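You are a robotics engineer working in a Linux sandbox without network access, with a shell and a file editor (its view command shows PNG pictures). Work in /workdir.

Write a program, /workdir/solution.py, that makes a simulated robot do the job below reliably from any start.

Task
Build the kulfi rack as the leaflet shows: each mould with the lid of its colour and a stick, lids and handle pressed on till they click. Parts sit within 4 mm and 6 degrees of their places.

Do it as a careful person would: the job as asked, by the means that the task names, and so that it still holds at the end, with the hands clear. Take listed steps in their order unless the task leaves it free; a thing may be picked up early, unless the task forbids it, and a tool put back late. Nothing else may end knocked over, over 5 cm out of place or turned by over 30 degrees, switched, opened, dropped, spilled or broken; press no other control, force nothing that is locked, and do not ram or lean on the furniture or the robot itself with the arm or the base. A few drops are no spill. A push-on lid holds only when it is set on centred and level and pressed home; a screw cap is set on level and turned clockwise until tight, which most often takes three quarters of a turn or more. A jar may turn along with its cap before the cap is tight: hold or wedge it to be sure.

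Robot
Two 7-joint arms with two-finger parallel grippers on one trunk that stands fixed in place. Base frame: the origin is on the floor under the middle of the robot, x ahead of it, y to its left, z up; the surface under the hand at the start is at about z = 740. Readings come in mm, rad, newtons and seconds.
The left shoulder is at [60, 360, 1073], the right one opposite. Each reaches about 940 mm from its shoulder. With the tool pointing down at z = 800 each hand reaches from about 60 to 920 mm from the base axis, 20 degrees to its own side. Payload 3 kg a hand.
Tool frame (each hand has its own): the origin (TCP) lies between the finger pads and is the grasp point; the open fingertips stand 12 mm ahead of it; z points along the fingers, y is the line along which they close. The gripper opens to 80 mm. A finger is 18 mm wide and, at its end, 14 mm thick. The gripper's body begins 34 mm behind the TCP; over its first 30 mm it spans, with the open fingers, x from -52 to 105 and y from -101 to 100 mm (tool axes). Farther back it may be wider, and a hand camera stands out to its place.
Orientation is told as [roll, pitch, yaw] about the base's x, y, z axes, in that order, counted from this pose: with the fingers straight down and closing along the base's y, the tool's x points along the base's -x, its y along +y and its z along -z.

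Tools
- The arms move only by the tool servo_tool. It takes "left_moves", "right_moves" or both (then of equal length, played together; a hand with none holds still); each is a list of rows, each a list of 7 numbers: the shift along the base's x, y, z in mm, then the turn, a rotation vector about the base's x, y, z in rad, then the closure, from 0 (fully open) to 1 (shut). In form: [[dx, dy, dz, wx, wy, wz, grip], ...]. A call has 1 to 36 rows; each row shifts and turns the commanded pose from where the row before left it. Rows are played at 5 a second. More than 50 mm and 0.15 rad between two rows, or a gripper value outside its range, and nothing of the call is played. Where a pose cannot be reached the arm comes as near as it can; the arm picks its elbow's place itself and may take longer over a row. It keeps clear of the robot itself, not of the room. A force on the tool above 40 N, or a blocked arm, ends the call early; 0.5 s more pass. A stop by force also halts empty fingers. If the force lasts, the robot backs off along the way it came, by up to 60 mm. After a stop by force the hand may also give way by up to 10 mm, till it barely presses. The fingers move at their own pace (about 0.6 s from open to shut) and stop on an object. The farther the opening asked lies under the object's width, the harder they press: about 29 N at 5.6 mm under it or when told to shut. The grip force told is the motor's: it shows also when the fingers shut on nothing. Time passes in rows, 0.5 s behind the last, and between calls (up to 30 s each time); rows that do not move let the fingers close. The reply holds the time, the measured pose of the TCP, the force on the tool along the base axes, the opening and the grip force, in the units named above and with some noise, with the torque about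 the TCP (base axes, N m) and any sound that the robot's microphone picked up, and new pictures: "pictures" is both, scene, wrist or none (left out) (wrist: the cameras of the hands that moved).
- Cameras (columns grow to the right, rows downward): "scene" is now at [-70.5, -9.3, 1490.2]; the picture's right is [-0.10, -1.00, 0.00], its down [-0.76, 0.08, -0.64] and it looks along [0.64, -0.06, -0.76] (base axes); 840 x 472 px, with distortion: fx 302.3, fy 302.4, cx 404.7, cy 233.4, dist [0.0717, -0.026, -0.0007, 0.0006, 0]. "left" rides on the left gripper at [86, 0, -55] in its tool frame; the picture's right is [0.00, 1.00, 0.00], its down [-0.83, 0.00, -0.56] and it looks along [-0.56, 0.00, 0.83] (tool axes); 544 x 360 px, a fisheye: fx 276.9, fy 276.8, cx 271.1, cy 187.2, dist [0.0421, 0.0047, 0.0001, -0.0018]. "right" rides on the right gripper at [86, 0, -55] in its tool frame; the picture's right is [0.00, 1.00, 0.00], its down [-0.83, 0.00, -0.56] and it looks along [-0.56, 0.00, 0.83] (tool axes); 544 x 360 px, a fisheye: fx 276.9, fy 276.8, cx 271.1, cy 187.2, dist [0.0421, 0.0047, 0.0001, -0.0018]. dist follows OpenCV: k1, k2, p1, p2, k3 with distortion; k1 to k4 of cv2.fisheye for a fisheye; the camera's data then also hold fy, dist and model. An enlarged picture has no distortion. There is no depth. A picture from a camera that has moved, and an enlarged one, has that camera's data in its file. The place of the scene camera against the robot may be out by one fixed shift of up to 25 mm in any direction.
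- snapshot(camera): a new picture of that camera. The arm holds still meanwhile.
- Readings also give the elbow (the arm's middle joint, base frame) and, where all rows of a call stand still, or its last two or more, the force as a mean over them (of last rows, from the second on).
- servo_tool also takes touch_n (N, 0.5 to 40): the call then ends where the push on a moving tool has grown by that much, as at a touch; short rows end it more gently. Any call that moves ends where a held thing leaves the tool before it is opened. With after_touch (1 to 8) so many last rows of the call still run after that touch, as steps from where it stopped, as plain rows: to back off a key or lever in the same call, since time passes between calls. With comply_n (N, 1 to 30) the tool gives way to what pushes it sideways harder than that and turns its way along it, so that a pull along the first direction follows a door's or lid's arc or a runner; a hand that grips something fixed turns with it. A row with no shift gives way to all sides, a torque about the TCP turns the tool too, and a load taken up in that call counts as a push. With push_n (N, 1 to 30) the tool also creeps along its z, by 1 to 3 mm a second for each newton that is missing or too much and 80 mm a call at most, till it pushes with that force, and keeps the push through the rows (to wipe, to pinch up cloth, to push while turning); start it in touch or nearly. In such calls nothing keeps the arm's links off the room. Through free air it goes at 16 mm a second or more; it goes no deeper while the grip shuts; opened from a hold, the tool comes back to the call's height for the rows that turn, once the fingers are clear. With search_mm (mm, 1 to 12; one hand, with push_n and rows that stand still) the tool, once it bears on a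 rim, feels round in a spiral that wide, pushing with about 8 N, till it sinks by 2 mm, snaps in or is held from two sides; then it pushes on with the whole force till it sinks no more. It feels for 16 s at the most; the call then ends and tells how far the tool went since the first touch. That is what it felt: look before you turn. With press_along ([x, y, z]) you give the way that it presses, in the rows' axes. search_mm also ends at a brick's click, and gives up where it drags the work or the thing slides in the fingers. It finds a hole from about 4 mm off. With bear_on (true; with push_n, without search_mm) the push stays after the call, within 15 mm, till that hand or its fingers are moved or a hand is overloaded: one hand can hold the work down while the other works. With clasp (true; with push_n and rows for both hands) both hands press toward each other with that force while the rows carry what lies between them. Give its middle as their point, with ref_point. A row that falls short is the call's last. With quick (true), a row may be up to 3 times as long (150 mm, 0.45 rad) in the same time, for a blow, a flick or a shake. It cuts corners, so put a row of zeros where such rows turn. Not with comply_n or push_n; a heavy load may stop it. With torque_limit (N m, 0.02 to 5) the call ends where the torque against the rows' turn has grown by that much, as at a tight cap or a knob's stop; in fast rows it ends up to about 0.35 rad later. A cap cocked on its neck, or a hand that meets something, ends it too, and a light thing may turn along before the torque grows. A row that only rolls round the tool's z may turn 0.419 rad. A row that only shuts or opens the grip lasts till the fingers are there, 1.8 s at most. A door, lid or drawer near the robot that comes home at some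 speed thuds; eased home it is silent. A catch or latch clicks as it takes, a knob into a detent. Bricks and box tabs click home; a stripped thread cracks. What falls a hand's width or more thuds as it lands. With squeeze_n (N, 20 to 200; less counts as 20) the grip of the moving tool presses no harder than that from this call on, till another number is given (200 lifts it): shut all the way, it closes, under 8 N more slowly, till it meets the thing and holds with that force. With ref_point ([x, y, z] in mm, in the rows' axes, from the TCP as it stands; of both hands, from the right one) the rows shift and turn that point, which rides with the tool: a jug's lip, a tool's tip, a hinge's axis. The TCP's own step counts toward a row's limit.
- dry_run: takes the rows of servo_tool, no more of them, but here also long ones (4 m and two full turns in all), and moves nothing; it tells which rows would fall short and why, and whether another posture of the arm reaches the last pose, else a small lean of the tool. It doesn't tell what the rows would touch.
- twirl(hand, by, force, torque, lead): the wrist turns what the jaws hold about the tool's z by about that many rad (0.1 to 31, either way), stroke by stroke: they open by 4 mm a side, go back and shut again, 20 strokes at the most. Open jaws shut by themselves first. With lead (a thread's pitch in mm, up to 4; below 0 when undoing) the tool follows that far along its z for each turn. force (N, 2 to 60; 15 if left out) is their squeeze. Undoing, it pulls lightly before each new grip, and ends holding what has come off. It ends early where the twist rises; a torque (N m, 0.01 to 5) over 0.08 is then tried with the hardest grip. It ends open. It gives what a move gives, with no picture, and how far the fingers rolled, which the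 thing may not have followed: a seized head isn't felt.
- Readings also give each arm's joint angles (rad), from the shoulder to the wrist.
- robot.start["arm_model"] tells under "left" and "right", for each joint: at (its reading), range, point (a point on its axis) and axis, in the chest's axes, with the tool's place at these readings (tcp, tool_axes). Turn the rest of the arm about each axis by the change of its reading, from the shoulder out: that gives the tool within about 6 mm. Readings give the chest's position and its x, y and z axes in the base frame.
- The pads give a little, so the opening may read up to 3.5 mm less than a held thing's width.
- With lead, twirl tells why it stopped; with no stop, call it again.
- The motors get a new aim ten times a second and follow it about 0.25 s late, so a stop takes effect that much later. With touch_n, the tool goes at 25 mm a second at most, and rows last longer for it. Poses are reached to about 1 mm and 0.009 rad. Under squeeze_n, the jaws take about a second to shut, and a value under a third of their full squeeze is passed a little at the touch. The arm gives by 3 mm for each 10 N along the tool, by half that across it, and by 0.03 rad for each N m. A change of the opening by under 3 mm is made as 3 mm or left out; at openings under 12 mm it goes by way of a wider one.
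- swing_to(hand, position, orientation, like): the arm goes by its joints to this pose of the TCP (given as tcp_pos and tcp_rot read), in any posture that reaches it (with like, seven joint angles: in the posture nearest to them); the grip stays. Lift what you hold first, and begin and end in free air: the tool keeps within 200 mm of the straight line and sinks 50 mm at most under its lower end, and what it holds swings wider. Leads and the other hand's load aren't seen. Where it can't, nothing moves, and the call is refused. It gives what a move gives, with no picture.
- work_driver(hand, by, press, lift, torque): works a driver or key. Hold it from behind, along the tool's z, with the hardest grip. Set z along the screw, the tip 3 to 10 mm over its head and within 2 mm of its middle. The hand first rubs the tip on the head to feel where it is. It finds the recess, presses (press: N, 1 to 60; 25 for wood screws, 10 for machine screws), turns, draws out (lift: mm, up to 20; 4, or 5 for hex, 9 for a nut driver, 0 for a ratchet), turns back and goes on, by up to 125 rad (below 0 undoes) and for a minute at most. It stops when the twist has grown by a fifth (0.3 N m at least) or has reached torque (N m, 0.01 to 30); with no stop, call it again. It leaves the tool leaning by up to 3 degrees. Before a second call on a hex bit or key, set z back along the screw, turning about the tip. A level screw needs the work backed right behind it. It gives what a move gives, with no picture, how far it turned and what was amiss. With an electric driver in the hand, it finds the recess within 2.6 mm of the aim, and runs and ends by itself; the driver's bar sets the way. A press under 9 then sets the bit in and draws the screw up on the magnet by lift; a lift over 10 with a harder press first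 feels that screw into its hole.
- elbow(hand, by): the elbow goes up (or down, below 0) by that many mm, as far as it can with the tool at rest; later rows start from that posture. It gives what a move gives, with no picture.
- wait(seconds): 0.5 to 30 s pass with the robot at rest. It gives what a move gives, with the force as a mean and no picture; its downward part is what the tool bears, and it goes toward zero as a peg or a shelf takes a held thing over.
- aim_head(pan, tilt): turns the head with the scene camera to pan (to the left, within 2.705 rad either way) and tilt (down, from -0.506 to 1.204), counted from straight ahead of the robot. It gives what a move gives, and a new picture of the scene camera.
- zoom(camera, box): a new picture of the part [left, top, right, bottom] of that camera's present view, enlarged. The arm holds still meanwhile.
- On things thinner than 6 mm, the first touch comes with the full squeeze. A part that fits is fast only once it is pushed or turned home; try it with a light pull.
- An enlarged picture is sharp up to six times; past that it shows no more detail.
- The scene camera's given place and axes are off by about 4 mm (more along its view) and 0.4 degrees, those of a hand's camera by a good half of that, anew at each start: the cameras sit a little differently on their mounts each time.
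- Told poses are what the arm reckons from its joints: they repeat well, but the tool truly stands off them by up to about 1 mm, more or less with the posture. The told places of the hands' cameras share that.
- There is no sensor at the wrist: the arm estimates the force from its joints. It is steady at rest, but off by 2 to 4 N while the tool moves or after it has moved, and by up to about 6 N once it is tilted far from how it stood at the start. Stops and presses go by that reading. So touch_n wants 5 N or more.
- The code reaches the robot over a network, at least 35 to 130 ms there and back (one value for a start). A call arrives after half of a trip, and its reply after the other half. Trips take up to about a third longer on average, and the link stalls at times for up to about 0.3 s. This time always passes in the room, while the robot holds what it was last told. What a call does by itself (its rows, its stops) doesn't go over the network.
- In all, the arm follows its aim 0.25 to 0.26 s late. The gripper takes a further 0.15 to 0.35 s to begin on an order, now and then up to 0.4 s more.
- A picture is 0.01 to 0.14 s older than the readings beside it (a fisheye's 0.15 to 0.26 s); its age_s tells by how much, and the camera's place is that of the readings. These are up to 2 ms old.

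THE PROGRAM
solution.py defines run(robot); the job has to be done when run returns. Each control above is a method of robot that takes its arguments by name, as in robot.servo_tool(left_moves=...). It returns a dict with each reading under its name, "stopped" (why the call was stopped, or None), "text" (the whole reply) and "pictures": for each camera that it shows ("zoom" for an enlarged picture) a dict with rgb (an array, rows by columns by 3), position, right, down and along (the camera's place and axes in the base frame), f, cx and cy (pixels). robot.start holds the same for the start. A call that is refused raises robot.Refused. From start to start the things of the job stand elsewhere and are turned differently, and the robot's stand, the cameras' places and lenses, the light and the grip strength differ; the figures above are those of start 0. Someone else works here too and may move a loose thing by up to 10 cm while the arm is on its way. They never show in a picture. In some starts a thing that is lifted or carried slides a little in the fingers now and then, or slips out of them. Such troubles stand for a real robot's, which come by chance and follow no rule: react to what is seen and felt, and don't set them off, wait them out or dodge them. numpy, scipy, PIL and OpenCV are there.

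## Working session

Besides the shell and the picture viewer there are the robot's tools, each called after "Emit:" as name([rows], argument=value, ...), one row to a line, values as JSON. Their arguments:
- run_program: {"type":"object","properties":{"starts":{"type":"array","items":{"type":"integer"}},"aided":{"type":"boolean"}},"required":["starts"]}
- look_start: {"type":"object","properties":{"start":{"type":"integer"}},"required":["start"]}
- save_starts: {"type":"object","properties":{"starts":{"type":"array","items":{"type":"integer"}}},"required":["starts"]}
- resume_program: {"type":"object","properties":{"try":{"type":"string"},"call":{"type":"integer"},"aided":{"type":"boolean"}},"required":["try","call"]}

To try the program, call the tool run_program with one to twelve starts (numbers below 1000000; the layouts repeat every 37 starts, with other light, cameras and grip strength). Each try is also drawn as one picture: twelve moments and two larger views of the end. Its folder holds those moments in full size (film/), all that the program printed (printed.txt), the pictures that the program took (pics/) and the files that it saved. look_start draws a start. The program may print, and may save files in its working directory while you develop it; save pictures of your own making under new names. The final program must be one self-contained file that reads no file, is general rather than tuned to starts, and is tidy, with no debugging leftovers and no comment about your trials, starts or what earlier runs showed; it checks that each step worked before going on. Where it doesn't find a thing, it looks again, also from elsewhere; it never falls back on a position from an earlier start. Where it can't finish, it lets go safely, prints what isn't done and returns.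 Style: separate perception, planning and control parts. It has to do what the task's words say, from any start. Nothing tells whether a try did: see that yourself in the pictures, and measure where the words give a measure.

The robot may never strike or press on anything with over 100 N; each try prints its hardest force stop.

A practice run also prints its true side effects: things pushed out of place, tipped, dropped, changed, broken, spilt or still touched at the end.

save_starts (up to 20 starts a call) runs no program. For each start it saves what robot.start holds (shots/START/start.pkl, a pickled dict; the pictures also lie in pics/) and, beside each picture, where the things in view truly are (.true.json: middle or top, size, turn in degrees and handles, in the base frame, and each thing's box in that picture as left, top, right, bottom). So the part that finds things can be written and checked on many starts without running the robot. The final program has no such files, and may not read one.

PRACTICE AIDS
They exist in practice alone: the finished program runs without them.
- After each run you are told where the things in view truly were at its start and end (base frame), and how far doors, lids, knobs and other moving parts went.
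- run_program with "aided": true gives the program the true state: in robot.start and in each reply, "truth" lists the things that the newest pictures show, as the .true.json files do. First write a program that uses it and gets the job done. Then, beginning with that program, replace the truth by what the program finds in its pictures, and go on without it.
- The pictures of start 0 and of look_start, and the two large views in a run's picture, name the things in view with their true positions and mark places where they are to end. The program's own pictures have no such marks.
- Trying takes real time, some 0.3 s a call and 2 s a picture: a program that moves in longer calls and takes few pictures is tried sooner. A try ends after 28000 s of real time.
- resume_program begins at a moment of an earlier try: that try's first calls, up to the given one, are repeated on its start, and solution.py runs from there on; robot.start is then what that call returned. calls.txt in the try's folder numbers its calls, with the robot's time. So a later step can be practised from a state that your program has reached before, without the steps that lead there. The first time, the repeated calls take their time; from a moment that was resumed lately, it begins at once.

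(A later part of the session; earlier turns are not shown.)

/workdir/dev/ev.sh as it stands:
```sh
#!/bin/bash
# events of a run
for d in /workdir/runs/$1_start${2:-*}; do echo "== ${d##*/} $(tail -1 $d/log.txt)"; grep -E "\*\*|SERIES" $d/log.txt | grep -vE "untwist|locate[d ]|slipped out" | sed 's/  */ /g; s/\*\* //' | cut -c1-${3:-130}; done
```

Emit:
run_program(starts=[130,19,3,8], aided=true)

```text
start 130: the program ran to its end; ended at 5013 s after 2500 calls; force stops 0; side effects: none; picture: runs/035_start130/film.png
truly, at the start (base frame, mm): kulfi rack base middle [691.0, -10.0, 753.0], turned -143.0 degrees; rack post middle [535.0, -153.0, 782.0], turned -140.0 degrees; rack post middle [480.0, -200.0, 782.0], turned -140.0 degrees; holed deck middle [566.0, 119.0, 762.0], turned -137.0 degrees; orange kulfi mould middle [869.0, 142.0, 782.0], turned -85.0 degrees; bamboo stick middle [574.0, -172.0, 810.0], turned -140.0 degrees; green kulfi mould middle [759.0, 197.0, 782.0], turned -149.0 degrees; bamboo stick middle [547.0, -195.0, 810.0], turned -140.0 degrees; pink kulfi mould middle [884.0, 240.0, 782.0], turned 116.0 degrees; bamboo stick middle [520.0, -219.0, 810.0], turned -140.0 degrees; purple kulfi mould middle [712.0, 258.0, 782.0], turned 52.0 degrees; bamboo stick middle [492.0, -242.0, 810.0], turned -140.0 degrees; orange mould lid middle [388.0, -99.0, 749.0], turned 35.0 degrees; green mould lid middle [437.0, -29.0, 749.0], turned -142.0 degrees; pink mould lid middle [430.0, -164.0, 749.0], turned -138.0 degrees; purple mould lid middle [470.0, -114.0, 749.0], turned -136.0 degrees
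truly, at the end (base frame, mm): kulfi rack base middle [691.0, -10.0, 753.0], turned -143.0 degrees; rack post middle [789.0, 63.0, 784.0], turned -132.0 degrees; rack post middle [593.0, -83.0, 784.0], turned 104.0 degrees; holed deck middle [691.0, -10.0, 801.0], turned 37.0 degrees; orange kulfi mould middle [757.0, 39.0, 792.0], turned 39.0 degrees; bamboo stick middle [572.0, -174.0, 811.0], turned 127.0 degrees; green kulfi mould middle [713.0, 6.0, 793.0], turned 50.0 degrees; bamboo stick middle [622.0, -60.0, 756.0], turned -86.0 degrees; pink kulfi mould middle [670.0, -27.0, 792.0], turned 124.0 degrees; bamboo stick middle [518.0, -220.0, 810.0], turned -102.0 degrees; purple kulfi mould middle [628.0, -36.0, 845.0], turned 6.0 degrees; bamboo stick middle [491.0, -243.0, 810.0], turned -139.0 degrees; orange mould lid middle [388.0, -99.0, 749.0], turned 35.0 degrees; green mould lid middle [437.0, -29.0, 749.0], turned -142.0 degrees; pink mould lid middle [430.0, -164.0, 749.0], turned -138.0 degrees; purple mould lid middle [470.0, -114.0, 749.0], turned -136.0 degrees

start 19: the program ran to its end; ended at 909 s after 428 calls; force stops 0; side effects: ku mould1 is still touched; picture: runs/035_start19/film.png
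truly, at the start (base frame, mm): kulfi rack base middle [691.0, -10.0, 753.0], turned -143.0 degrees; rack post middle [535.0, -153.0, 782.0], turned -140.0 degrees; rack post middle [480.0, -200.0, 782.0], turned -140.0 degrees; holed deck middle [566.0, 119.0, 762.0], turned -137.0 degrees; orange kulfi mould middle [869.0, 142.0, 782.0], turned -85.0 degrees; bamboo stick middle [574.0, -172.0, 810.0], turned -140.0 degrees; green kulfi mould middle [759.0, 197.0, 782.0], turned -149.0 degrees; bamboo stick middle [547.0, -195.0, 810.0], turned -140.0 degrees; pink kulfi mould middle [884.0, 240.0, 782.0], turned 116.0 degrees; bamboo stick middle [520.0, -219.0, 810.0], turned -140.0 degrees; purple kulfi mould middle [712.0, 258.0, 782.0], turned 52.0 degrees; bamboo stick middle [492.0, -242.0, 810.0], turned -140.0 degrees; orange mould lid middle [388.0, -99.0, 749.0], turned 35.0 degrees; green mould lid middle [437.0, -29.0, 749.0], turned -142.0 degrees; pink mould lid middle [430.0, -164.0, 749.0], turned -138.0 degrees; purple mould lid middle [470.0, -114.0, 749.0], turned -136.0 degrees
truly, at the end (base frame, mm): kulfi rack base middle [692.0, -10.0, 753.0], turned -143.0 degrees; rack post middle [594.0, -84.0, 784.0], turned 119.0 degrees; rack post middle [790.0, 63.0, 784.0], turned 7.0 degrees; holed deck middle [691.0, -11.0, 800.0], turned 37.0 degrees; orange kulfi mould middle [756.0, 38.0, 792.0], turned -87.0 degrees; bamboo stick middle [574.0, -172.0, 810.0], turned -139.0 degrees; green kulfi mould middle [470.0, -21.0, 1187.0], turned 89.0 degrees; bamboo stick middle [546.0, -195.0, 810.0], turned -128.0 degrees; pink kulfi mould middle [669.0, -26.0, 792.0], turned 124.0 degrees; bamboo stick middle [520.0, -219.0, 810.0], turned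 -140.0 degrees; purple kulfi mould middle [628.0, -60.0, 792.0], turned -4.0 degrees; bamboo stick middle [492.0, -242.0, 810.0], turned -139.0 degrees; orange mould lid middle [388.0, -99.0, 749.0], turned 35.0 degrees; green mould lid middle [437.0, -29.0, 749.0], turned -142.0 degrees; pink mould lid middle [430.0, -164.0, 749.0], turned -138.0 degrees; purple mould lid middle [470.0, -114.0, 749.0], turned -136.0 degrees

start 3: the program ran to its end; ended at 3292 s after 1655 calls; force stops 0; side effects: ku mould0 is still touched; picture: runs/035_start3/film.png
truly, at the start (base frame, mm): kulfi rack base middle [640.0, -87.0, 753.0], turned -129.0 degrees; rack post middle [471.0, -239.0, 782.0], turned -104.0 degrees; rack post middle [454.0, -309.0, 782.0], turned -104.0 degrees; holed deck middle [535.0, 9.0, 762.0], turned -135.0 degrees; orange kulfi mould middle [705.0, 120.0, 782.0], turned -86.0 degrees; bamboo stick middle [514.0, -231.0, 810.0], turned -104.0 degrees; green kulfi mould middle [783.0, 153.0, 782.0], turned -23.0 degrees; bamboo stick middle [506.0, -266.0, 810.0], turned -104.0 degrees; pink kulfi mould middle [813.0, 69.0, 782.0], turned 132.0 degrees; bamboo stick middle [497.0, -301.0, 810.0], turned -104.0 degrees; purple kulfi mould middle [675.0, 187.0, 782.0], turned 128.0 degrees; bamboo stick middle [488.0, -336.0, 810.0], turned -104.0 degrees; orange mould lid middle [302.0, -194.0, 749.0], turned -6.0 degrees; green mould lid middle [382.0, -221.0, 749.0], turned -45.0 degrees; pink mould lid middle [548.0, -390.0, 749.0], turned 71.0 degrees; purple mould lid middle [402.0, -132.0, 749.0], turned 16.0 degrees
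truly, at the end (base frame, mm): kulfi rack base middle [640.0, -88.0, 753.0], turned -129.0 degrees; rack post middle [717.0, 7.0, 784.0], turned -33.0 degrees; rack post middle [563.0, -182.0, 784.0], turned 125.0 degrees; holed deck middle [641.0, -87.0, 800.0], turned 51.0 degrees; orange kulfi mould middle [471.0, -34.0, 1178.0], turned 37.0 degrees; bamboo stick middle [753.0, -28.0, 751.0], turned -118.0 degrees; green kulfi mould middle [711.0, 171.0, 758.0], turned 130.0 degrees; bamboo stick middle [508.0, -263.0, 811.0], turned -116.0 degrees; pink kulfi mould middle [893.0, 72.0, 758.0], turned -86.0 degrees; bamboo stick middle [673.0, -51.0, 756.0], turned 123.0 degrees; purple kulfi mould middle [624.0, 73.0, 766.0], turned 146.0 degrees; bamboo stick middle [489.0, -334.0, 810.0], turned -106.0 degrees; orange mould lid middle [302.0, -194.0, 749.0], turned -6.0 degrees; green mould lid middle [379.0, -220.0, 749.0], turned -47.0 degrees; pink mould lid middle [548.0, -390.0, 749.0], turned 71.0 degrees; purple mould lid middle [402.0, -132.0, 749.0], turned 16.0 degrees

start 8: the program ran to its end; ended at 1636 s after 802 calls; force stops 0; side effects: ku post0 on the floor; picture: runs/035_start8/film.png
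truly, at the start (base frame, mm): kulfi rack base middle [650.0, -83.0, 753.0], turned -132.0 degrees; rack post middle [525.0, -267.0, 782.0], turned -135.0 degrees; rack post middle [474.0, -317.0, 782.0], turned -135.0 degrees; holed deck middle [560.0, 27.0, 762.0], turned -134.0 degrees; orange kulfi mould middle [712.0, 149.0, 782.0], turned -174.0 degrees; bamboo stick middle [566.0, -282.0, 810.0], turned -135.0 degrees; green kulfi mould middle [765.0, 60.0, 782.0], turned -44.0 degrees; bamboo stick middle [541.0, -308.0, 810.0], turned -135.0 degrees; pink kulfi mould middle [810.0, 196.0, 782.0], turned -61.0 degrees; bamboo stick middle [515.0, -333.0, 810.0], turned -135.0 degrees; purple kulfi mould middle [864.0, 107.0, 782.0], turned -69.0 degrees; bamboo stick middle [490.0, -359.0, 810.0], turned -135.0 degrees; orange mould lid middle [391.0, -282.0, 749.0], turned -105.0 degrees; green mould lid middle [350.0, -164.0, 749.0], turned -33.0 degrees; pink mould lid middle [586.0, -436.0, 749.0], turned -73.0 degrees; purple mould lid middle [452.0, -175.0, 749.0], turned 175.0 degrees
truly, at the end (base frame, mm): kulfi rack base middle [650.0, -83.0, 753.0], turned -132.0 degrees; rack post middle [283.0, 462.0, 9.0], turned 45.0 degrees; rack post middle [732.0, 7.0, 784.0], turned -73.0 degrees; holed deck middle [560.0, 27.0, 762.0], turned -134.0 degrees; orange kulfi mould middle [712.0, 149.0, 782.0], turned -174.0 degrees; bamboo stick middle [565.0, -285.0, 810.0], turned -135.0 degrees; green kulfi mould middle [765.0, 60.0, 782.0], turned -44.0 degrees; bamboo stick middle [539.0, -311.0, 810.0], turned -135.0 degrees; pink kulfi mould middle [810.0, 196.0, 782.0], turned -61.0 degrees; bamboo stick middle [514.0, -336.0, 810.0], turned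 -135.0 degrees; purple kulfi mould middle [864.0, 107.0, 782.0], turned -69.0 degrees; bamboo stick middle [490.0, -360.0, 811.0], turned -120.0 degrees; orange mould lid middle [391.0, -282.0, 749.0], turned -105.0 degrees; green mould lid middle [350.0, -164.0, 749.0], turned -33.0 degrees; pink mould lid middle [586.0, -436.0, 749.0], turned -73.0 degrees; purple mould lid middle [452.0, -175.0, 749.0], turned 175.0 degrees
```

```bash
cd /workdir; dev/ev.sh 035 '*' 150 | cut -c1-150 | head -220
```

```text
== 035_start130  5013 real 5705 s
 163 DROPPED post [ 479.2 -200. 829.6] gap 0.0
 180 LANDED post True [282.6 23.3 43. ] lean 0 dir 168 TRUE [283. 23.9 43.1] 0
 221 LANDED post True [-31.3 96.9 7.8] lean 90 dir 8 TRUE [-33.9 96.9 8.2] 90
 274 DROPPED post [ 531.9 -155.3 874.1] gap 0.0
 291 LANDED post True [213.4 19.4 42.4] lean 0 dir 171 TRUE [211.8 19.2 42.5] 0
 346 SERIES [c29 at [786.2 -48.6 748.9] way [ 7.1 -7. 0. ] len 5 lean 15 -> [776. -70.5 748.6]] [c40 at [802.8 -49.5 748.9] way [-7.9 -6.2 0. ] len 90
 346 STEP RAKE post [775. -68.7 748.6] r+0:0
 366 SERIES [c29 at [786.2 -48.6 748.9] way [ 7.1 -7. 0. ] len 5 lean 15 -> [776. -70.5 748.6]] [c40 at [802.8 -49.5 748.9] way [-7.9 -6.2 0. ] len 90
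 412 LANDED post True [-32.8 94.7 8.1] lean 90 dir 171 TRUE [-34.7 94.2 8.5] 90
 412 SERIES [c37 at [756.9 -81.1 749.1] way [-4.6 8.9 0. ] len 20 lean 0 -> [770.1 -58.4 748.7]] [c39 at [747.7 -63.4 749.1] way [-2.7 9.6 0. ] len 10
 464 LANDED post True [-38.3 74.1 8.1] lean 90 dir 166 TRUE [-39.5 72.8 8.4] 90
 468 SERIES [c50 at [784.8 -33.6 749.1] way [ 0.8 -10. 0. ] len 30 lean 15 -> [765.1 -59. 748.7]] [c37 at [742.2 -56.4 749.1] way [3.7 9.3 0. ] len 20
 515 LANDED post True [-19.6 92.6 8.3] lean 90 dir 172 TRUE [-21.3 91.7 8.6] 90
 524 SERIES [c52 at [745.5 -89.6 749. ] way [-1.9 9.8 0. ] len 35 lean 0 -> [761.9 -58. 748.7]] [c45 at [784. -62.6 749.1] way [-6.4 -7.7 0. ] len 20 
 573 LANDED post True [-32.2 56.2 8.3] lean 90 dir 166 TRUE [-33.2 55.7 8.7] 90
 582 SERIES [c54 at [769.3 -24.6 749. ] way [ 0.9 -10. 0. ] len 40 lean 15 -> [751.6 -57.2 748.6]] [c32 at [755.9 -49.4 749. ] way [-4.8 -8.8 0. ] len
 627 LANDED post True [-13.3 95.6 8. ] lean 90 dir 169 TRUE [-15.1 94.7 8.6] 90
 636 SERIES [c52 at [741.7 -94.9 748.8] way [-1.3 9.9 0. ] len 35 lean 0 -> [759.7 -64.1 748.4]] [c45 at [781.5 -69.8 748.8] way [-6.8 -7.3 0. ] len 2
 687 LANDED post True [-27.9 58.1 8.2] lean 90 dir 162 TRUE [-29.8 57. 8.6] 90
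 696 SERIES [c52 at [767.8 -29.9 749. ] way [ 0.2 -10. 0. ] len 35 lean 15 -> [746.9 -58.6 748.6]] [c32 at [750.9 -50.6 749. ] way [-4.5 -8.9 0. ] len
 737 LANDED post True [-9.9 88.6 7.2] lean 89 dir 154 TRUE [-11.5 88.1 8.4] 90
 746 SERIES [c43 at [731.5 -86.6 747.7] way [1.2 9.9 0. ] len 20 lean 0 -> [756.8 -67.3 747.7]] [c52 at [779.2 -69.9 748.6] way [-5.7 -8.2 0. ] len 30
 790 LANDED post True [-22.9 67.7 7.9] lean 90 dir 151 TRUE [-24.1 67.5 8.5] 90
 798 SERIES [c53 at [771.6 -45. 748.7] way [-1.8 -9.8 0. ] len 35 lean 15 -> [746.5 -66.9 748.3]] [c35 at [752.7 -60.5 748.7] way [-6.9 -7.2 0. ] len 
 841 LANDED post True [ 2.8 97.9 8. ] lean 90 dir 170 TRUE [ 1.8 97. 8.4] 90
 848 SERIES [c52 at [ 730.7 -106.9 749. ] way [-1.6 9.9 0. ] len 35 lean 0 -> [747.8 -75.6 748.6]] [c36 at [725.1 -72.3 749. ] way [4. 9.2 0. ] len 20
 900 LANDED post True [-10.5 68.1 7.9] lean 90 dir 162 TRUE [-12. 67.2 8.4] 90
 929 SERIES [c53 at [760.2 -48.6 748.9] way [ 0.2 -10. 0. ] len 35 lean 15 -> [739.9 -75. 748.5]] [c33 at [744.7 -67.5 748.9] way [-5.4 -8.4 0. ] len 
 929 STEP RAKE post [740.5 -59.6 748.5] r+0:0
 942 SERIES [c53 at [760.2 -48.6 748.9] way [ 0.2 -10. 0. ] len 35 lean 15 -> [739.9 -75. 748.5]] [c33 at [744.7 -67.5 748.9] way [-5.4 -8.4 0. ] len 
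 988 LANDED post True [10.3 99.4 7.9] lean 90 dir 170 TRUE [ 8.8 98.1 8.2] 90
 996 SERIES [c52 at [ 725.6 -112.4 749.1] way [-1.6 9.9 0. ] len 35 lean 0 -> [742.7 -81.2 748.7]] [c38 at [746.2 -73. 749.1] way [-6.6 -7.5 0. ] len 
 1045 LANDED post True [-5.1 67.2 7.9] lean 90 dir 154 TRUE [-6. 66.6 8.4] 90
 1052 SERIES [c53 at [756.6 -53.7 748.9] way [-1.1 -9.9 0. ] len 35 lean 15 -> [733.1 -77.3 748.5]] [c33 at [738.8 -70.5 748.9] way [-6.4 -7.6 0. ] le
 1098 LANDED post True [ 24.1 101.3 7.8] lean 90 dir 171 TRUE [ 22.2 100.5 8.1] 90
 1105 SERIES [c52 at [ 716.1 -122.4 749.1] way [-1.7 9.9 0. ] len 35 lean 0 -> [733.1 -91.1 748.7]] [c26 at [736.6 -82.9 749.1] way [-3.9 -9.2 0. ] le
 1152 LANDED post True [10.5 66.6 7.8] lean 90 dir 175 TRUE [ 8.8 66.4 8.3] 90
 1160 SERIES [c53 at [739.4 -56. 748.8] way [ 2.4 -9.7 0. ] len 35 lean 0 -> [725.7 -86.3 748.4]] [c30 at [728.7 -77.9 748.8] way [-3.3 -9.4 0. ] len 
 1206 LANDED post True [ 19.3 100.1 7.8] lean 90 dir 169 TRUE [17.9 99.8 8.1] 90
 1214 SERIES [c52 at [ 718.7 -118.2 749.1] way [-1.4 9.9 0. ] len 35 lean 0 -> [736.4 -87.3 748.7]]
 1265 LANDED post True [ 5.2 65.4 8.2] lean 90 dir 160 TRUE [ 3.6 64.2 8.4] 90
 1273 SERIES [c53 at [746.5 -56.5 749.1] way [ -0.1 -10. 0. ] len 35 lean 15 -> [725.5 -82.3 748.7]] [c31 at [730.5 -74.9 749.1] way [-5.6 -8.3 0. ] l
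 1312 LANDED post True [22.4 98.3 7.4] lean 90 dir 165 TRUE [21. 97.3 8. ] 90
 1319 SERIES [c36 at [ 714. -117.4 748.8] way [-3.7 9.3 0. ] len 20 lean 0 -> [729.5 -96.2 748.4]] [c29 at [752. -95.5 748.8] way [-1.5 -9.9 0. ] len 
 1366 LANDED post True [15.8 76.5 8.7] lean 90 dir 162 TRUE [14. 75.1 8.1] 90
 1374 SERIES [c53 at [744.1 -71.1 749.9] way [ 0.2 -10. 0. ] len 35 lean 0 -> [723.8 -97.5 749.6]]
 1857 LANDED stick False [228.4 59.6 69.8] lean 2 dir 129 TRUE [262.2 62.8 69.3] 0
 2295 LANDED stick False [228.4 59.6 69.8] lean 2 dir 129 TRUE [262.2 62.8 69.3] 0
 2303 SERIES [c53 at [744.1 -71.1 749.9] way [ 0.2 -10. 0. ] len 35 lean 0 -> [723.8 -97.5 749.6]]
 2303 STEP RAKE post [724.4 -82.1 749.6] r+0:0
 2330 SERIES [c53 at [744.1 -71.1 749.9] way [ 0.2 -10. 0. ] len 35 lean 0 -> [723.8 -97.5 749.6]]
 2375 LANDED post True [ 35.6 105.1 7.3] lean 90 dir 171 TRUE [ 34.4 103.9 7.8] 90
 2382 SERIES [c51 at [ 708.9 -132.4 748.8] way [-1.7 9.9 0. ] len 35 lean 0 -> [ 725.8 -100.2 748.4]]
 2432 LANDED post True [24.2 68.2 7.7] lean 90 dir 167 TRUE [23.7 67.8 8.2] 90
 2436 SERIES [c52 at [731.5 -67.9 748.9] way [ 1.1 -9.9 0. ] len 35 lean 0 -> [713.7 -96.1 748.5]] [c29 at [717.8 -88.2 748.9] way [-4.6 -8.9 0. ] len
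 2509 LANDED post True [38.5 99.5 7.5] lean 90 dir 160 TRUE [37.4 98.7 8. ] 90
 2514 SERIES [c36 at [ 701.1 -126.5 748.9] way [-2.9 9.6 0. ] len 20 lean 0 -> [ 718.3 -106.6 748.5]]
 2559 LANDED post True [30.4 79.2 7.7] lean 90 dir 158 TRUE [29.5 78.5 8.2] 90
 2565 SERIES [c52 at [735.1 -83.4 749. ] way [ -0.4 -10. 0. ] len 35 lean 0 -> [ 713.2 -108.5 748.6]]
 2614 LANDED post True [ 51. 107.2 7.5] lean 90 dir 171 TRUE [ 49.6 107. 8. ] 90
 2618 SERIES [c51 at [ 698.2 -143.8 748.9] way [-1.7 9.8 0. ] len 35 lean 0 -> [ 715. -111.9 748.5]]
 2666 LANDED post True [37.3 78.6 7.7] lean 90 dir 157 TRUE [35.9 78.5 8.2] 90
 2671 SERIES [c52 at [729.6 -87.7 748.9] way [ -0.7 -10. 0. ] len 35 lean 0 -> [ 707. -112.2 748.5]]
 2719 LANDED post True [ 59.6 108. 7.5] lean 90 dir 170 TRUE [ 57.8 107.5 7.9] 90
 2724 SERIES [c51 at [ 692. -149. 749.] way [-1.6 9.9 0. ] len 35 lean 0 -> [ 709.1 -117. 748.6]]
 2769 LANDED post True [50.1 67.8 7.8] lean 90 dir 169 TRUE [45.9 67.3 8.2] 90
 2774 SERIES [c36 at [722.4 -80.9 749. ] way [-9. -4.4 0. ] len 75 lean 0 -> [ 624.7 -129.2 748.6]] [c41 at [ 655.2 -114.1 749. ] way [-7.2 -7. 0. ] l
 2816 LANDED post True [129.7 60.7 7.9] lean 90 dir 180 TRUE [126.3 60.4 8.3] 90
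 2816 SERIES [c37 at [ 609. -154.8 749. ] way [-6. 8. 0.] len 20 lean 0 -> [ 619.1 -133.7 748.6]] [c36 at [ 641. -126.6 749. ] way [ 0.5 -10. 0. ] len
 2857 LANDED post True [129. 51.9 7.3] lean 88 dir 142 TRUE [127.5 52. 8.4] 90
 2876 SERIES [c39 at [ 585.8 -130.1 746.9] way [10. -0.2 0. ] len 70 lean 0 -> [ 688.5 -140.7 747.9]]
 2876 STEP RAKE post [ 619.7 -130.9 747.9] r+0:0
 2889 SERIES [c39 at [ 585.8 -130.1 746.9] way [10. -0.2 0. ] len 70 lean 0 -> [ 688.5 -140.7 747.9]]
 2929 LANDED post True [71.9 95.5 6.9] lean 88 dir 142 TRUE [70.8 94.7 8. ] 90
 2976 STEP HANDOVER
 2979 right post: the hands can't meet
 3024 STEP HANDOVER
 3027 right post: the hands can't meet
 3071 STEP HANDOVER
 3074 right post: the hands can't meet
 3111 LANDED post True [71.7 93.6 7.5] lean 90 dir 144 TRUE [70. 95.3 8. ] 90
 3120 SERIES [c42 at [ 724.5 -129.3 748.8] way [-10. -0.1 0. ] len 75 lean 15 -> [ 615.6 -132.7 748.4]] [c36 at [ 637.4 -125.1 748.8] way [ 0.7 -10. 0
 3120 STEP RAKE post [ 690.5 -129.7 748.4] r+0:0
 3135 SERIES [c42 at [ 724.5 -129.3 748.8] way [-10. -0.1 0. ] len 75 lean 15 -> [ 615.6 -132.7 748.4]] [c36 at [ 637.4 -125.1 748.8] way [ 0.7 -10. 0
 3188 LANDED post True [115.1 77.1 7.7] lean 90 dir 169 TRUE [113.3 76.4 8.2] 90
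 3188 SERIES [c36 at [ 664.2 -129.2 748.9] way [ 4.4 -9. 0. ] len 20 lean 0 -> [ 650.5 -149.5 748.5]] [c27 at [ 616.6 -147. 748.9] way [10. -0.7 0. ] 
 3228 LANDED post True [121.3 97.6 7.5] lean 90 dir 161 TRUE [120.4 97.4 8. ] 90
 3228 SERIES [c36 at [ 634. -175.1 748.9] way [-3. 9.5 0. ] len 20 lean 0 -> [ 650.9 -155. 748.5]] [c26 at [ 617.8 -147.6 748.9] way [ 9.8 -2.2 0. ] l
 3275 LANDED post True [114.1 76.3 7.7] lean 90 dir 160 TRUE [112.7 75.6 8.2] 90
 3275 SERIES [c36 at [ 666.3 -130.9 748.9] way [ 3. -9.5 0. ] len 20 lean 0 -> [ 649.7 -148.9 748.5]] [c29 at [ 616.6 -141.2 748.9] way [ 9.7 -2.3 0. 
 3321 LANDED post True [122.9 99. 7.6] lean 90 dir 159 TRUE [121.6 99. 8. ] 90
 3321 SERIES [c43 at [ 633.2 -176.6 749. ] way [ 0.4 10. 0. ] len 20 lean 0 -> [ 657. -155.4 748.6]]
 3366 LANDED post True [112.3 81.5 7.8] lean 90 dir 156 TRUE [110.5 81. 8.1] 90
 3366 SERIES [c36 at [ 671.7 -135.6 749.1] way [ 2.2 -9.8 0. ] len 20 lean 0 -> [ 653.7 -152.2 748.7]] [c27 at [ 656.4 -143.7 749.1] way [-3. -9.5 0. 
 3415 LANDED post True [118.4 90.2 7.6] lean 90 dir 126 TRUE [117.1 89.8 8.1] 90
 3415 SERIES [c26 at [ 618.7 -145.2 749. ] way [ 9.6 -2.9 0. ] len 5 lean 0 -> [ 656. -156.5 748.6]]
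 3455 LANDED post True [114. 96.1 7.6] lean 90 dir 127 TRUE [112.8 95.6 8. ] 90
 3490 STEP HANDOVER
 3680 LANDED orange mould True [-201. 40.5 16.6] lean 85 dir 80 TRUE [-200.5 40.1 17.5] 85
 3711 DROPPED green mould [747.8 152.3 935.5] gap 0.0
 3726 LANDED green mould True [-217.9 -172.7 20. ] lean 85 dir 54 TRUE [-218.3 -172.7 19.5] 85
 3831 DROPPED purple mould [626.9 -59.5 935.1] gap 0.0
 4130 LANDED purple mould False [-179.6 -199.8 44.4] lean 0 dir 100 TRUE [ 66.2 -16.6 105.1] 7
 4434 LANDED purple mould False [-179.6 -199.8 44.4] lean 0 dir 100 TRUE [ 66.2 -16.6 105.1] 7
 4434 SERIES [c61 at [868. 51. 759.1] way [7. 7.1 0. ] len 55 lean 28 -> [888.6 114.3 757.1]] [c37 at [885.2 97. 757.1] way [1.9 9.8 0. ] len 45 lean 
 4434 STEP RAKE orange mould [875.6 80. 757.1] l+0:3
 4456 SERIES [c61 at [868. 51. 759.1] way [7. 7.1 0. ] len 55 lean 28 -> [888.6 114.3 757.1]] [c37 at [885.2 97. 757.1] way [1.9 9.8 0. ] len 45 lean 
 4512 LANDED orange mould True [-248.5 34.6 17.9] lean 85 dir 99 TRUE [-248.4 35.1 17.6] 85
 4512 SERIES [c32 at [897.6 100.8 758.3] way [6.9 7.2 0. ] len 10 lean 28 -> [916.7 120.8 758.3]] [c68 at [947.4 91.4 761.7] way [-7.2 6.9 0. ] len 90
 4581 LANDED orange mould True [-255. 31.2 19.7] lean 84 dir 101 TRUE [-256. 33.4 17.6] 85
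 4581 SERIES [c31 at [901.3 106.9 760.1] way [6.6 7.5 0. ] len 5 lean 28 -> [916.2 123.9 760.1]] [c67 at [948. 95.9 764.2] way [-7.5 6.6 0. ] len 90 l
 4647 LANDED orange mould True [-258.7 30.9 19.6] lean 84 dir 102 TRUE [-258.8 33. 17.6] 85
 4647 SERIES [c69 at [947.9 95.1 764.1] way [-5.2 8.5 0. ] len 35 lean 40 -> [891.3 143.1 760. ]]
 4747 LANDED orange mould False [-251.8 -0.1 19.9] lean 84 dir 117 TRUE [-267.6 -23.1 18.1] 85
 4762 LANDED orange mould True [-268.6 -23.3 17.4] lean 85 dir 101 TRUE [-267.6 -23.1 18.1] 85
 4799 STEP HANDOVER
 4805 DROPPED orange mould [ 890.6 171.3 1074. ] gap 0.0
 4821 LANDED orange mould True [-278.2 -12.3 17.9] lean 85 dir 106 TRUE [-278.4 -12.4 18. ] 85
 4821 SERIES [c43 at [939. 143.5 761.9] way [-8. 6. 0.] len 45 lean 28 -> [868.9 195.7 757.8]]
 4821 STEP RAKE orange mould [905. 168.8 757.8] l-7:3
 4840 SERIES [c45 at [939. 143.5 761.9] way [-8. 6. 0.] len 60 lean 28 -> [856.8 204.6 757.8]]
 4891 LANDED orange mould True [-275.3 -84.7 18.9] lean 85 dir 94 TRUE [-275.1 -84. 18.7] 85
 4927 STEP HANDOVER
 5008 purple mould: no part can be brought there
 5008 SKIP ['purple mould']
 5013 The rack is built.
== 035_start19   909 real 845 s
 176 LANDED post True [282.2 25.8 43.3] lean 0 dir 162 TRUE [282.3 25.4 43.4] 0
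 220 DROPPED post [ 480.4 -199.6 829.1] gap 0.0
 244 LANDED post True [282.1 25.9 43.3] lean 0 dir 163 TRUE [282.3 25.4 43.4] 0
 351 DROPPED post [592.3 -85.5 829.3] gap 0.0
 369 LANDED post True [112. -97.6 9.2] lean 90 dir 6 TRUE [111.9 -97.7 9.6] 90
 377 SERIES [c33 at [566.7 22.1 749. ] way [-7.3 -6.9 0. ] len 45 lean 0 -> [509.2 -32.1 748.6]]
 377 STEP RAKE post [542. -1.2 748.6] r+0:0
 391 SERIES [c33 at [566.7 22.1 749. ] way [-7.3 -6.9 0. ] len 45 lean 0 -> [509.2 -32.1 748.6]]
 435 LANDED post True [159.3 -89.1 9.6] lean 90 dir 6 TRUE [159.3 -89.6 9.9] 90
 470 STEP HANDOVER
 646 DROPPED orange mould [868.3 142.7 830.2] gap 0.0
 670 LANDED orange mould True [-234.5 -16.5 41. ] lean 0 dir 157 TRUE [-235.1 -17. 40.4] 0
 724 DROPPED green mould [745.5 140.4 906.4] gap 0.0
 740 LANDED green mould True [-235.8 -147.9 17.1] lean 85 dir 24 TRUE [-235.7 -147.8 16.6] 85
 795 DROPPED purple mould [698. 207. 920.7] gap 0.0
 811 LANDED purple mould True [-168.5 -193.1 41.7] lean 0 dir 160 TRUE [-168.7 -193.3 41.1] 0
 869 STEP HANDOVER
 909 CRASH Traceback (most recent call last):
 out = old(self, *a, **k)
 out = old(self, *a, **k)
 out = old(self, *a, **k)
== 035_start3  3292 real 4033 s
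 188 DROPPED post [ 559.1 -152.3 904. ] gap 0.0
 203 LANDED post True [ 99.6 -13. 22.2] lean 79 dir 159 TRUE [ 99.9 -13.5 21.9] 79
 248 DROPPED post [ 597.3 -137.6 934.2] gap 0.0
 316 LANDED post True [-132.9 130.8 7.1] lean 90 dir 5 TRUE [-131.1 130.5 7.7] 90
 326 SERIES [c39 at [ 529.7 -176.5 755.9] way [8.9 4.6 0. ] len 90 lean 0 -> [ 639. -119.2 762.2]] [c27 at [ 634.8 -111.3 762.6] way [ 4.6 -8.9 0. ] l
 326 STEP RAKE post [ 559.3 -161. 762.2] r+0:0
 343 SERIES [c39 at [ 529.7 -176.5 755.9] way [8.9 4.6 0. ] len 90 lean 0 -> [ 639. -119.2 762.2]] [c27 at [ 634.8 -111.3 762.6] way [ 4.6 -8.9 0. ] l
 399 LANDED post True [ 95.7 -67.4 8.5] lean 90 dir 170 TRUE [ 96.6 -67.5 9.1] 90
 399 SERIES [c42 at [553.4 -96.1 748.8] way [-9.2 -3.9 0. ] len 30 lean 0 -> [ 507. -136.1 748.4]] [c37 at [ 525.7 -107.8 748.8] way [-7.8 -6.2 0. ] l
 489 LANDED post True [107.1 -81.9 8.6] lean 90 dir 174 TRUE [106.9 -82.3 9.1] 90
 489 SERIES [c37 at [534.4 -94.5 748.8] way [-8.9 -4.5 0. ] len 10 lean 15 -> [ 503.1 -124.6 748.4]] [c30 at [ 484. -137.4 748.8] way [ 7.5 -6.6 0. ] 
 538 LANDED post True [118.2 -83. 6.7] lean 89 dir 176 TRUE [119. -82.8 9.2] 90
 538 SERIES [c29 at [ 482.7 -138.4 746.6] way [ 7.3 -6.8 0. ] len 5 lean 0 -> [ 504.2 -127.2 746.6]] [c37 at [524.1 -99.6 747.5] way [-8.1 -5.9 0. ] l
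 579 LANDED post True [119.1 -75.8 8.7] lean 90 dir 178 TRUE [119.7 -75.7 9.2] 90
 579 SERIES [c28 at [ 488.1 -144.2 748.9] way [ 7.5 -6.6 0. ] len 5 lean 0 -> [ 509.3 -132.5 748.5]] [c38 at [ 528.3 -104.3 748.9] way [-7.9 -6.2 0. ]
 640 LANDED post True [119.2 -67.6 8.6] lean 90 dir 178 TRUE [119.7 -67.9 9.1] 90
 640 SERIES [c44 at [ 535.8 -111.1 748.9] way [-6.5 -7.6 0. ] len 90 lean 0 -> [ 447.6 -196.3 748.5]]
 698 LANDED post True [212.1 -77.6 9. ] lean 90 dir 169 TRUE [212.5 -78.6 9.4] 90
 720 SERIES [c41 at [ 473.1 -180.5 748.9] way [-7.7 -6.4 0. ] len 75 lean 0 -> [ 395.2 -255.8 748.5]]
 720 STEP RAKE post [ 447. -202.3 748.5] r+0:0
 738 SERIES [c41 at [ 473.1 -180.5 748.9] way [-7.7 -6.4 0. ] len 75 lean 0 -> [ 395.2 -255.8 748.5]]
 788 LANDED post True [287.6 -85.8 9.2] lean 90 dir 177 TRUE [288.5 -86.2 9.7] 90
 833 STEP HANDOVER
 837 left post: the hands can't meet
 871 STEP HANDOVER
 874 left post: the hands can't meet
 920 STEP HANDOVER
 993 SERIES [c38 at [833.7 -72.9 748.9] way [-8.2 5.7 0. ] len 65 lean 15 -> [772.8 -31. 748.5]] [c37 at [788.6 -15. 748.9] way [-8.2 5.7 0. ] len 20 
 993 STEP RAKE post [826.4 -67.8 748.5] r+0:0
 1008 SERIES [c38 at [833.7 -72.9 748.9] way [-8.2 5.7 0. ] len 65 lean 15 -> [772.8 -31. 748.5]] [c37 at [788.6 -15. 748.9] way [-8.2 5.7 0. ] len 20
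 1123 LANDED post True [-125. 53.1 7.6] lean 90 dir 5 TRUE [-124.3 52.4 8.1] 90
 1128 SERIES [c40 at [742. -53.1 748.9] way [5.6 8.3 0. ] len 75 lean 15 -> [806.9 34. 748.5]] [c31 at [800.4 40.1 748.9] way [ 7.3 -6.8 0. ] len 15 l
 1372 LANDED post True [-164.6 38.4 7.7] lean 90 dir 13 TRUE [-167.1 36.9 8. ] 90
 1579 LANDED stick True [-41.4 -6.6 16.1] lean 90 dir 161 TRUE [-40.9 -7.3 15.6] 90
 1598 SERIES [c45 at [789.5 45.6 749.1] way [-1.4 -9.9 0. ] len 45 lean 15 -> [761.1 -24.7 748.7]] [c40 at [771. -4. 749.1] way [ 9.2 -3.8 0. ] len 10
 1598 STEP RAKE post [774.6 15.1 748.7] l-7:4
 1623 SERIES [c45 at [789.5 45.6 749.1] way [-1.4 -9.9 0. ] len 45 lean 15 -> [761.1 -24.7 748.7]] [c40 at [771. -4. 749.1] way [ 9.2 -3.8 0. ] len 10
 1763 LANDED post True [-139.6 47.1 9. ] lean 90 dir 14 TRUE [-140.5 46.8 8.3] 90
 1769 SERIES [c35 at [778.5 9.6 750. ] way [-9.1 4.2 0. ] len 10 lean 15 -> [765.6 -8.4 749.6]] [c32 at [765.3 25.6 750.1] way [ 0.1 -10. 0. ] len 30 
 1861 LANDED post True [-139.3 43.9 7.9] lean 90 dir 45 TRUE [-140.2 43.2 8.4] 90
 1888 LANDED stick True [-105.5 34.7 12.7] lean 90 dir 90 TRUE [-105.6 34.1 11.5] 90
 1905 SERIES [c37 at [759.8 27.1 749. ] way [ 1. -10. 0.] len 40 lean 15 -> [776.6 -44.1 748.6]]
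 1905 STEP RAKE post [763. -6.7 748.6] r+0:0
 1921 SERIES [c37 at [759.8 27.1 749. ] way [ 1. -10. 0.] len 40 lean 15 -> [776.6 -44.1 748.6]]
 1974 LANDED post True [-126. 65.6 8.1] lean 90 dir 38 TRUE [-125.5 65. 8.6] 90
 1978 SERIES [c28 at [779.7 -32.2 748.9] way [-10. 0.3 0. ] len 10 lean 15 -> [760.8 -31.5 748.5]]
 2067 LANDED post True [-114.7 55. 8.2] lean 90 dir 20 TRUE [-114.4 54.7 8.6] 90
 2067 SERIES [c42 at [742.4 -53. 748.9] way [10. -0.2 0. ] len 10 lean 28 -> [760.7 -31.8 748.5]]
 2086 post: the stick met something on the way to the post
 2107 LANDED post True [-118. 56.5 8.1] lean 90 dir 29 TRUE [-117.9 55.7 8.6] 90
 2107 SERIES [c29 at [764.9 1. 748.9] way [-1.8 -9.8 0. ] len 15 lean 15 -> [755.9 -47.1 748.5]] [c37 at [746. -67.9 748.9] way [ 9.8 -1.8 0. ] len 20
 2152 LANDED post True [-100.2 66.8 8.1] lean 90 dir 31 TRUE [-99.7 66.7 8.6] 90
 2152 SERIES [c37 at [746.2 -73.8 748.8] way [ 9.9 -1.5 0. ] len 20 lean 0 -> [763.3 -53.9 748.5]]
 2219 LANDED post True [-116.7 78.6 4.7] lean 89 dir 55 TRUE [-115. 77.5 8.6] 90
 2223 SERIES [c46 at [784. -80.2 745.1] way [ 0.4 10. 0. ] len 40 lean 15 -> [769.1 -10.6 745.1]]
 2277 LANDED post True [-124.6 63.7 4.7] lean 89 dir 56 TRUE [-123. 61.9 8.6] 90
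 2280 SERIES [c43 at [778.2 -64.4 745.1] way [ 0.2 10. 0. ] len 35 lean 15 -> [765.2 1.7 745.2]]
 2334 LANDED post True [-143.7 41.6 7.8] lean 90 dir 54 TRUE [-142.9 40.5 8.6] 90
 2334 SERIES [c41 at [755. 29.9 748.5] way [ -0.6 -10. 0. ] len 15 lean 15 -> [771.7 -14.1 748.2]]
 2385 LANDED post True [-135. 55.8 7.7] lean 90 dir 55 TRUE [-134.3 55.2 8.6] 90
 2385 SERIES [c31 at [760.4 -21.2 748.5] way [9.6 2.7 0. ] len 15 lean 15 -> [783.4 -14.8 748.1]]
 2438 LANDED post True [-149.5 66.4 7.8] lean 90 dir 54 TRUE [-148.9 65.2 8.5] 90
 2472 STEP HANDOVER
 2652 orange mould: the orange mould does not go in
 2681 orange mould: the orange mould does not go in
 2709 orange mould: the orange mould does not go in
 2709 orange mould: the orange mould is not in
 2742 DROPPED orange mould [705.5 120. 830.7] gap 0.0
 2757 LANDED orange mould True [-231.8 -36. 18.1] lean 85 dir 122 TRUE [-231.7 -35.7 17.7] 85
 2777 DROPPED green mould [776.8 143.8 874.9] gap 0.0
```

```bash
cd /workdir; grep -A40 CRASH runs/035_start19/log.txt | tail -12 | cut -c1-200; echo; grep -A40 CRASH runs/035_start3/log.txt | tail -8| cut -c1-200; grep -B3 -A24 "STEP HANDOVER" runs/035_start19/log.txt | cut -c1-210 | head -64
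```

```text
    return self.arm.reaches([*self.route(self.arm.aim, goal), *beyond])
                              ~~~~~~~~~~^^^^^^^^^^^^^^^^^^^^
  File "solution.py", line 1998, in route
    return plan_route(self.arm.side, start, goal, self.obstacles(thing),
                      max(self.arm.opening, self.arm.gap), load or self.arm.load)
  File "solution.py", line 1181, in plan_route
    return [rise, fall, goal]
            ^^^^
UnboundLocalError: cannot access local variable 'rise' where it is not associated with a value

During handling of the above exception, another exception occurred:


                      max(self.arm.opening, self.arm.gap), load or self.arm.load)
  File "solution.py", line 1181, in plan_route
    return [rise, fall, goal]
            ^^^^
UnboundLocalError: cannot access local variable 'rise' where it is not associated with a value

During handling of the above exception, another exception occurred:

  466    #214 r 2  [487.2 -57.3 754.1] [-0.3 -7.8 43.3] F [0.9 0.8 1.3] gap 31.8
  468    #215 r 3  [487.5 -57.5 754.9] [-0.3 -7.8 43.4] F [0.8 2.2 1.9] gap 11.0
  470    #216 r 7  [487.2 -57.3 801. ] [-0.3 -7.8 43.3] F [ 1.1  0.1 -2.6] gap 11.0
  470 ** STEP HANDOVER
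  473    #217 r 14  [ 487.3  -57.2 1130. ] [-0.3 -7.8 43.3] F [ 0.6  0.8 -2. ] gap 11.0
  473  fit174 measure_hold post q0.74 d [-0.   0.2  0.2] lean 89.9 dyaw 8.8 ERR [-0.3  0.1  0.5] tilt 90
  473  fit175 measure_hold post q0.70 d [2.9 3.2 1.2] lean 82.6 dyaw 1.4 ERR [2.5 3.  1.4] tilt 90
  480    #221 r 22  [ 467.9   -0.3 1155.7] [-34.5 -46.6  96.3] F [ 0.3  0.2 -1.1] gap 11.0
  481    #222 r 2  [ 467.9   -0.3 1155.7] [-34.5 -46.6  96.3] F [ 0.3  0.2 -1. ] gap 11.0
  489    #223 l 36  [ 436.5  167.3 1270.2] [ 18.8 -22.3 -91.6] F [-0.9  1.6 -0.6] gap 36.5
  493    #224 l 19  [ 462.    70.  1227.1] [  25.8  -29.1 -123.6] F [-2.4  2.1 -2.7] gap 36.5
  496    #225 l 14 {'touch_n': 10} [ 470.9   31.2 1176.7] [  25.8  -29.2 -123.6] F [-2.1  3.1 -0.1] gap 36.5
  498    #226 l 2  [ 470.8   31.2 1176.8] [  25.8  -29.1 -123.6] F [-2.1  3.  -0.3] gap 36.5
  498    #227 l 2  [ 471.1   31.3 1175.7] [  26.6  -29.3 -124. ] F [-1.1  0.8 -1.9] gap 36.5
  499    #228 l 2  [ 469.7   30.5 1175.6] [  26.   -29.2 -124. ] F [-1.4  1.7 -1.5] gap 36.5
  501    #229 l 3  [ 470.    30.5 1175.7] [  26.   -29.2 -124. ] F [-1.4  1.3 -1. ] gap 17.8
  503    #230 r 3  [ 467.8   -0.3 1155.6] [-34.5 -46.6  96.3] F [-0.1  0.4  0.2] gap 32.0
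  505    #231 r 9  [ 434.8  -43.  1193.3] [-34.5 -46.6  96.3] F [ 1.6  0.5 -0.9] gap 32.0
  510    #233 r 24  [ 360.3 -459.5 1400.1] [0.  0.2 0. ] F [ 1.5  2.3 -2. ] gap 32.0
  517    #235 l 25  [593.2 -86.3 834.5] [  -0.3   13.4 -106.1] F [-0.1  1.7  1. ] gap 17.8
  517  fit176 measure_hold post q0.80 d [-0.2  0.1  0.4] lean 0.5 dyaw 0.0 ERR [0.1 0.2 0.4] tilt 0
  517  fit177 measure_hold post q0.81 d [-0.2  0.2  0.6] lean 0.6 dyaw 0.1 ERR [0.1 0.3 0.5] tilt 0
  517  fit178 sight base q0.89 d [1.3 1.  0. ] lean 0.4 dyaw -0.0 ERR [-0.5 -0.8  0.2] tilt 0
  519    #237 l 3  [593.8 -84.8 811.2] [  -0.4   13.8 -106.1] F [ 0.2  2.4 -0.1] gap 17.8
  523    #238 l 14 {'touch_n': 9} [594.2 -84.5 789.7] [  -0.4   13.9 -106.1] F [0.6 1.5 0.5] gap 17.8 stopped in row 14 (left hand): TOUCH
  524    #239 l 2  [594.2 -84.5 789.7] [  -0.4   13.9 -106.1] F [0.6 1.  0.2] gap 17.8
  525    #240 l 3  [594.2 -84.5 789.7] [  -0.4   13.8 -106.1] F [0.3 1.1 0.2] gap 35.8
  527    #241 l 7  [594.5 -84.7 839.1] [  -0.4   13.9 -106.1] F [ 1.7  0.2 -1.6] gap 35.8
--
  865    #412 l 2  [788.  243.6 758.8] [ 0.2  1.3 61.3] F [ 0.9  0.1 -0.5] gap 57.9
  867    #413 l 3  [787.9 243.5 758.7] [ 0.2  1.2 61.3] F [ 1.2  0.1 -0.6] gap 34.2
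  869    #414 l 7  [788.  243.1 805.6] [ 0.2  1.3 61.3] F [-1.1  0.  -1.9] gap 34.2
  869 ** STEP HANDOVER
  872    #415 l 14  [ 787.5  243.1 1130.2] [ 0.3  1.3 61.3] F [ 0.4  2.4 -4.4] gap 34.2
  872  fit238 measure_hold green mould q0.82 d [ 0.4  0.  -0.4] lean 84.5 dyaw -0.3 ERR [-0.1 -0.3  0.7] tilt 85
  872  fit239 measure_hold green mould q0.83 d [ 0.5  0.2 -0.4] lean 84.4 dyaw -0.1 ERR [ 0.  -0.1  0.6] tilt 85
  882    #419 l 36  [ 511.4   17.9 1174.5] [ 19.4 -47.  -61.5] F [-1.8  1.2 -0.4] gap 34.2
  885    #420 l 13  [ 469.2  -17.8 1181.6] [ 24.8 -53.8 -83.8] F [-1.6 -0.8 -2.7] gap 34.2
  886    #421 l 2  [ 469.4  -16.7 1182.3] [ 24.8 -53.8 -83.8] F [-1.7  0.3 -3.8] gap 34.2
  894    #422 r 36  [ 439.3 -162.8 1306.1] [-11.6 -14.   91. ] F [-0.9  0.7 -0.3] gap 62.1
  898    #423 r 19  [ 465.9  -63.7 1275. ] [-15.4 -18.9 121.6] F [-1.1  0.3 -0.2] gap 62.1
  901    #424 r 14 {'touch_n': 10} [ 469.8  -37.1 1216.2] [-15.4 -18.9 121.6] F [0.4 0.  0.3] gap 62.1
  902    #425 r 2  [ 469.8  -37.1 1216.2] [-15.4 -18.9 121.6] F [0.4 0.  0.3] gap 62.1
  905    #426 r 3  [ 469.9  -37.1 1216.3] [-15.5 -18.9 121.6] F [0.5 0.6 0.4] gap 41.9
  906    #427 l 3  [ 469.2  -16.9 1181.8] [ 25.7 -53.9 -84.5] F [-3.   0.  -2.9] gap 58.2
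  909    #428 l 9  [ 436.8   27.7 1215.9] [ 25.7 -53.9 -84.5] F [-1.4 -0.9 -1.9] gap 58.2
  909 ** CRASH Traceback (most recent call last):
  File "solution.py", line 2799, in run
    builder.build()
    ~~~~~~~~~~~~~^^
  File "solution.py", line 2921, in build
    self.attempt(live)
    ~~~~~~~~~~~~^^^^^^
  File "solution.py", line 2847, in new
    out = old(self, *a, **k)
  File "solution.py", line 2695, in attempt
    self.transfer(seat, plan)
```

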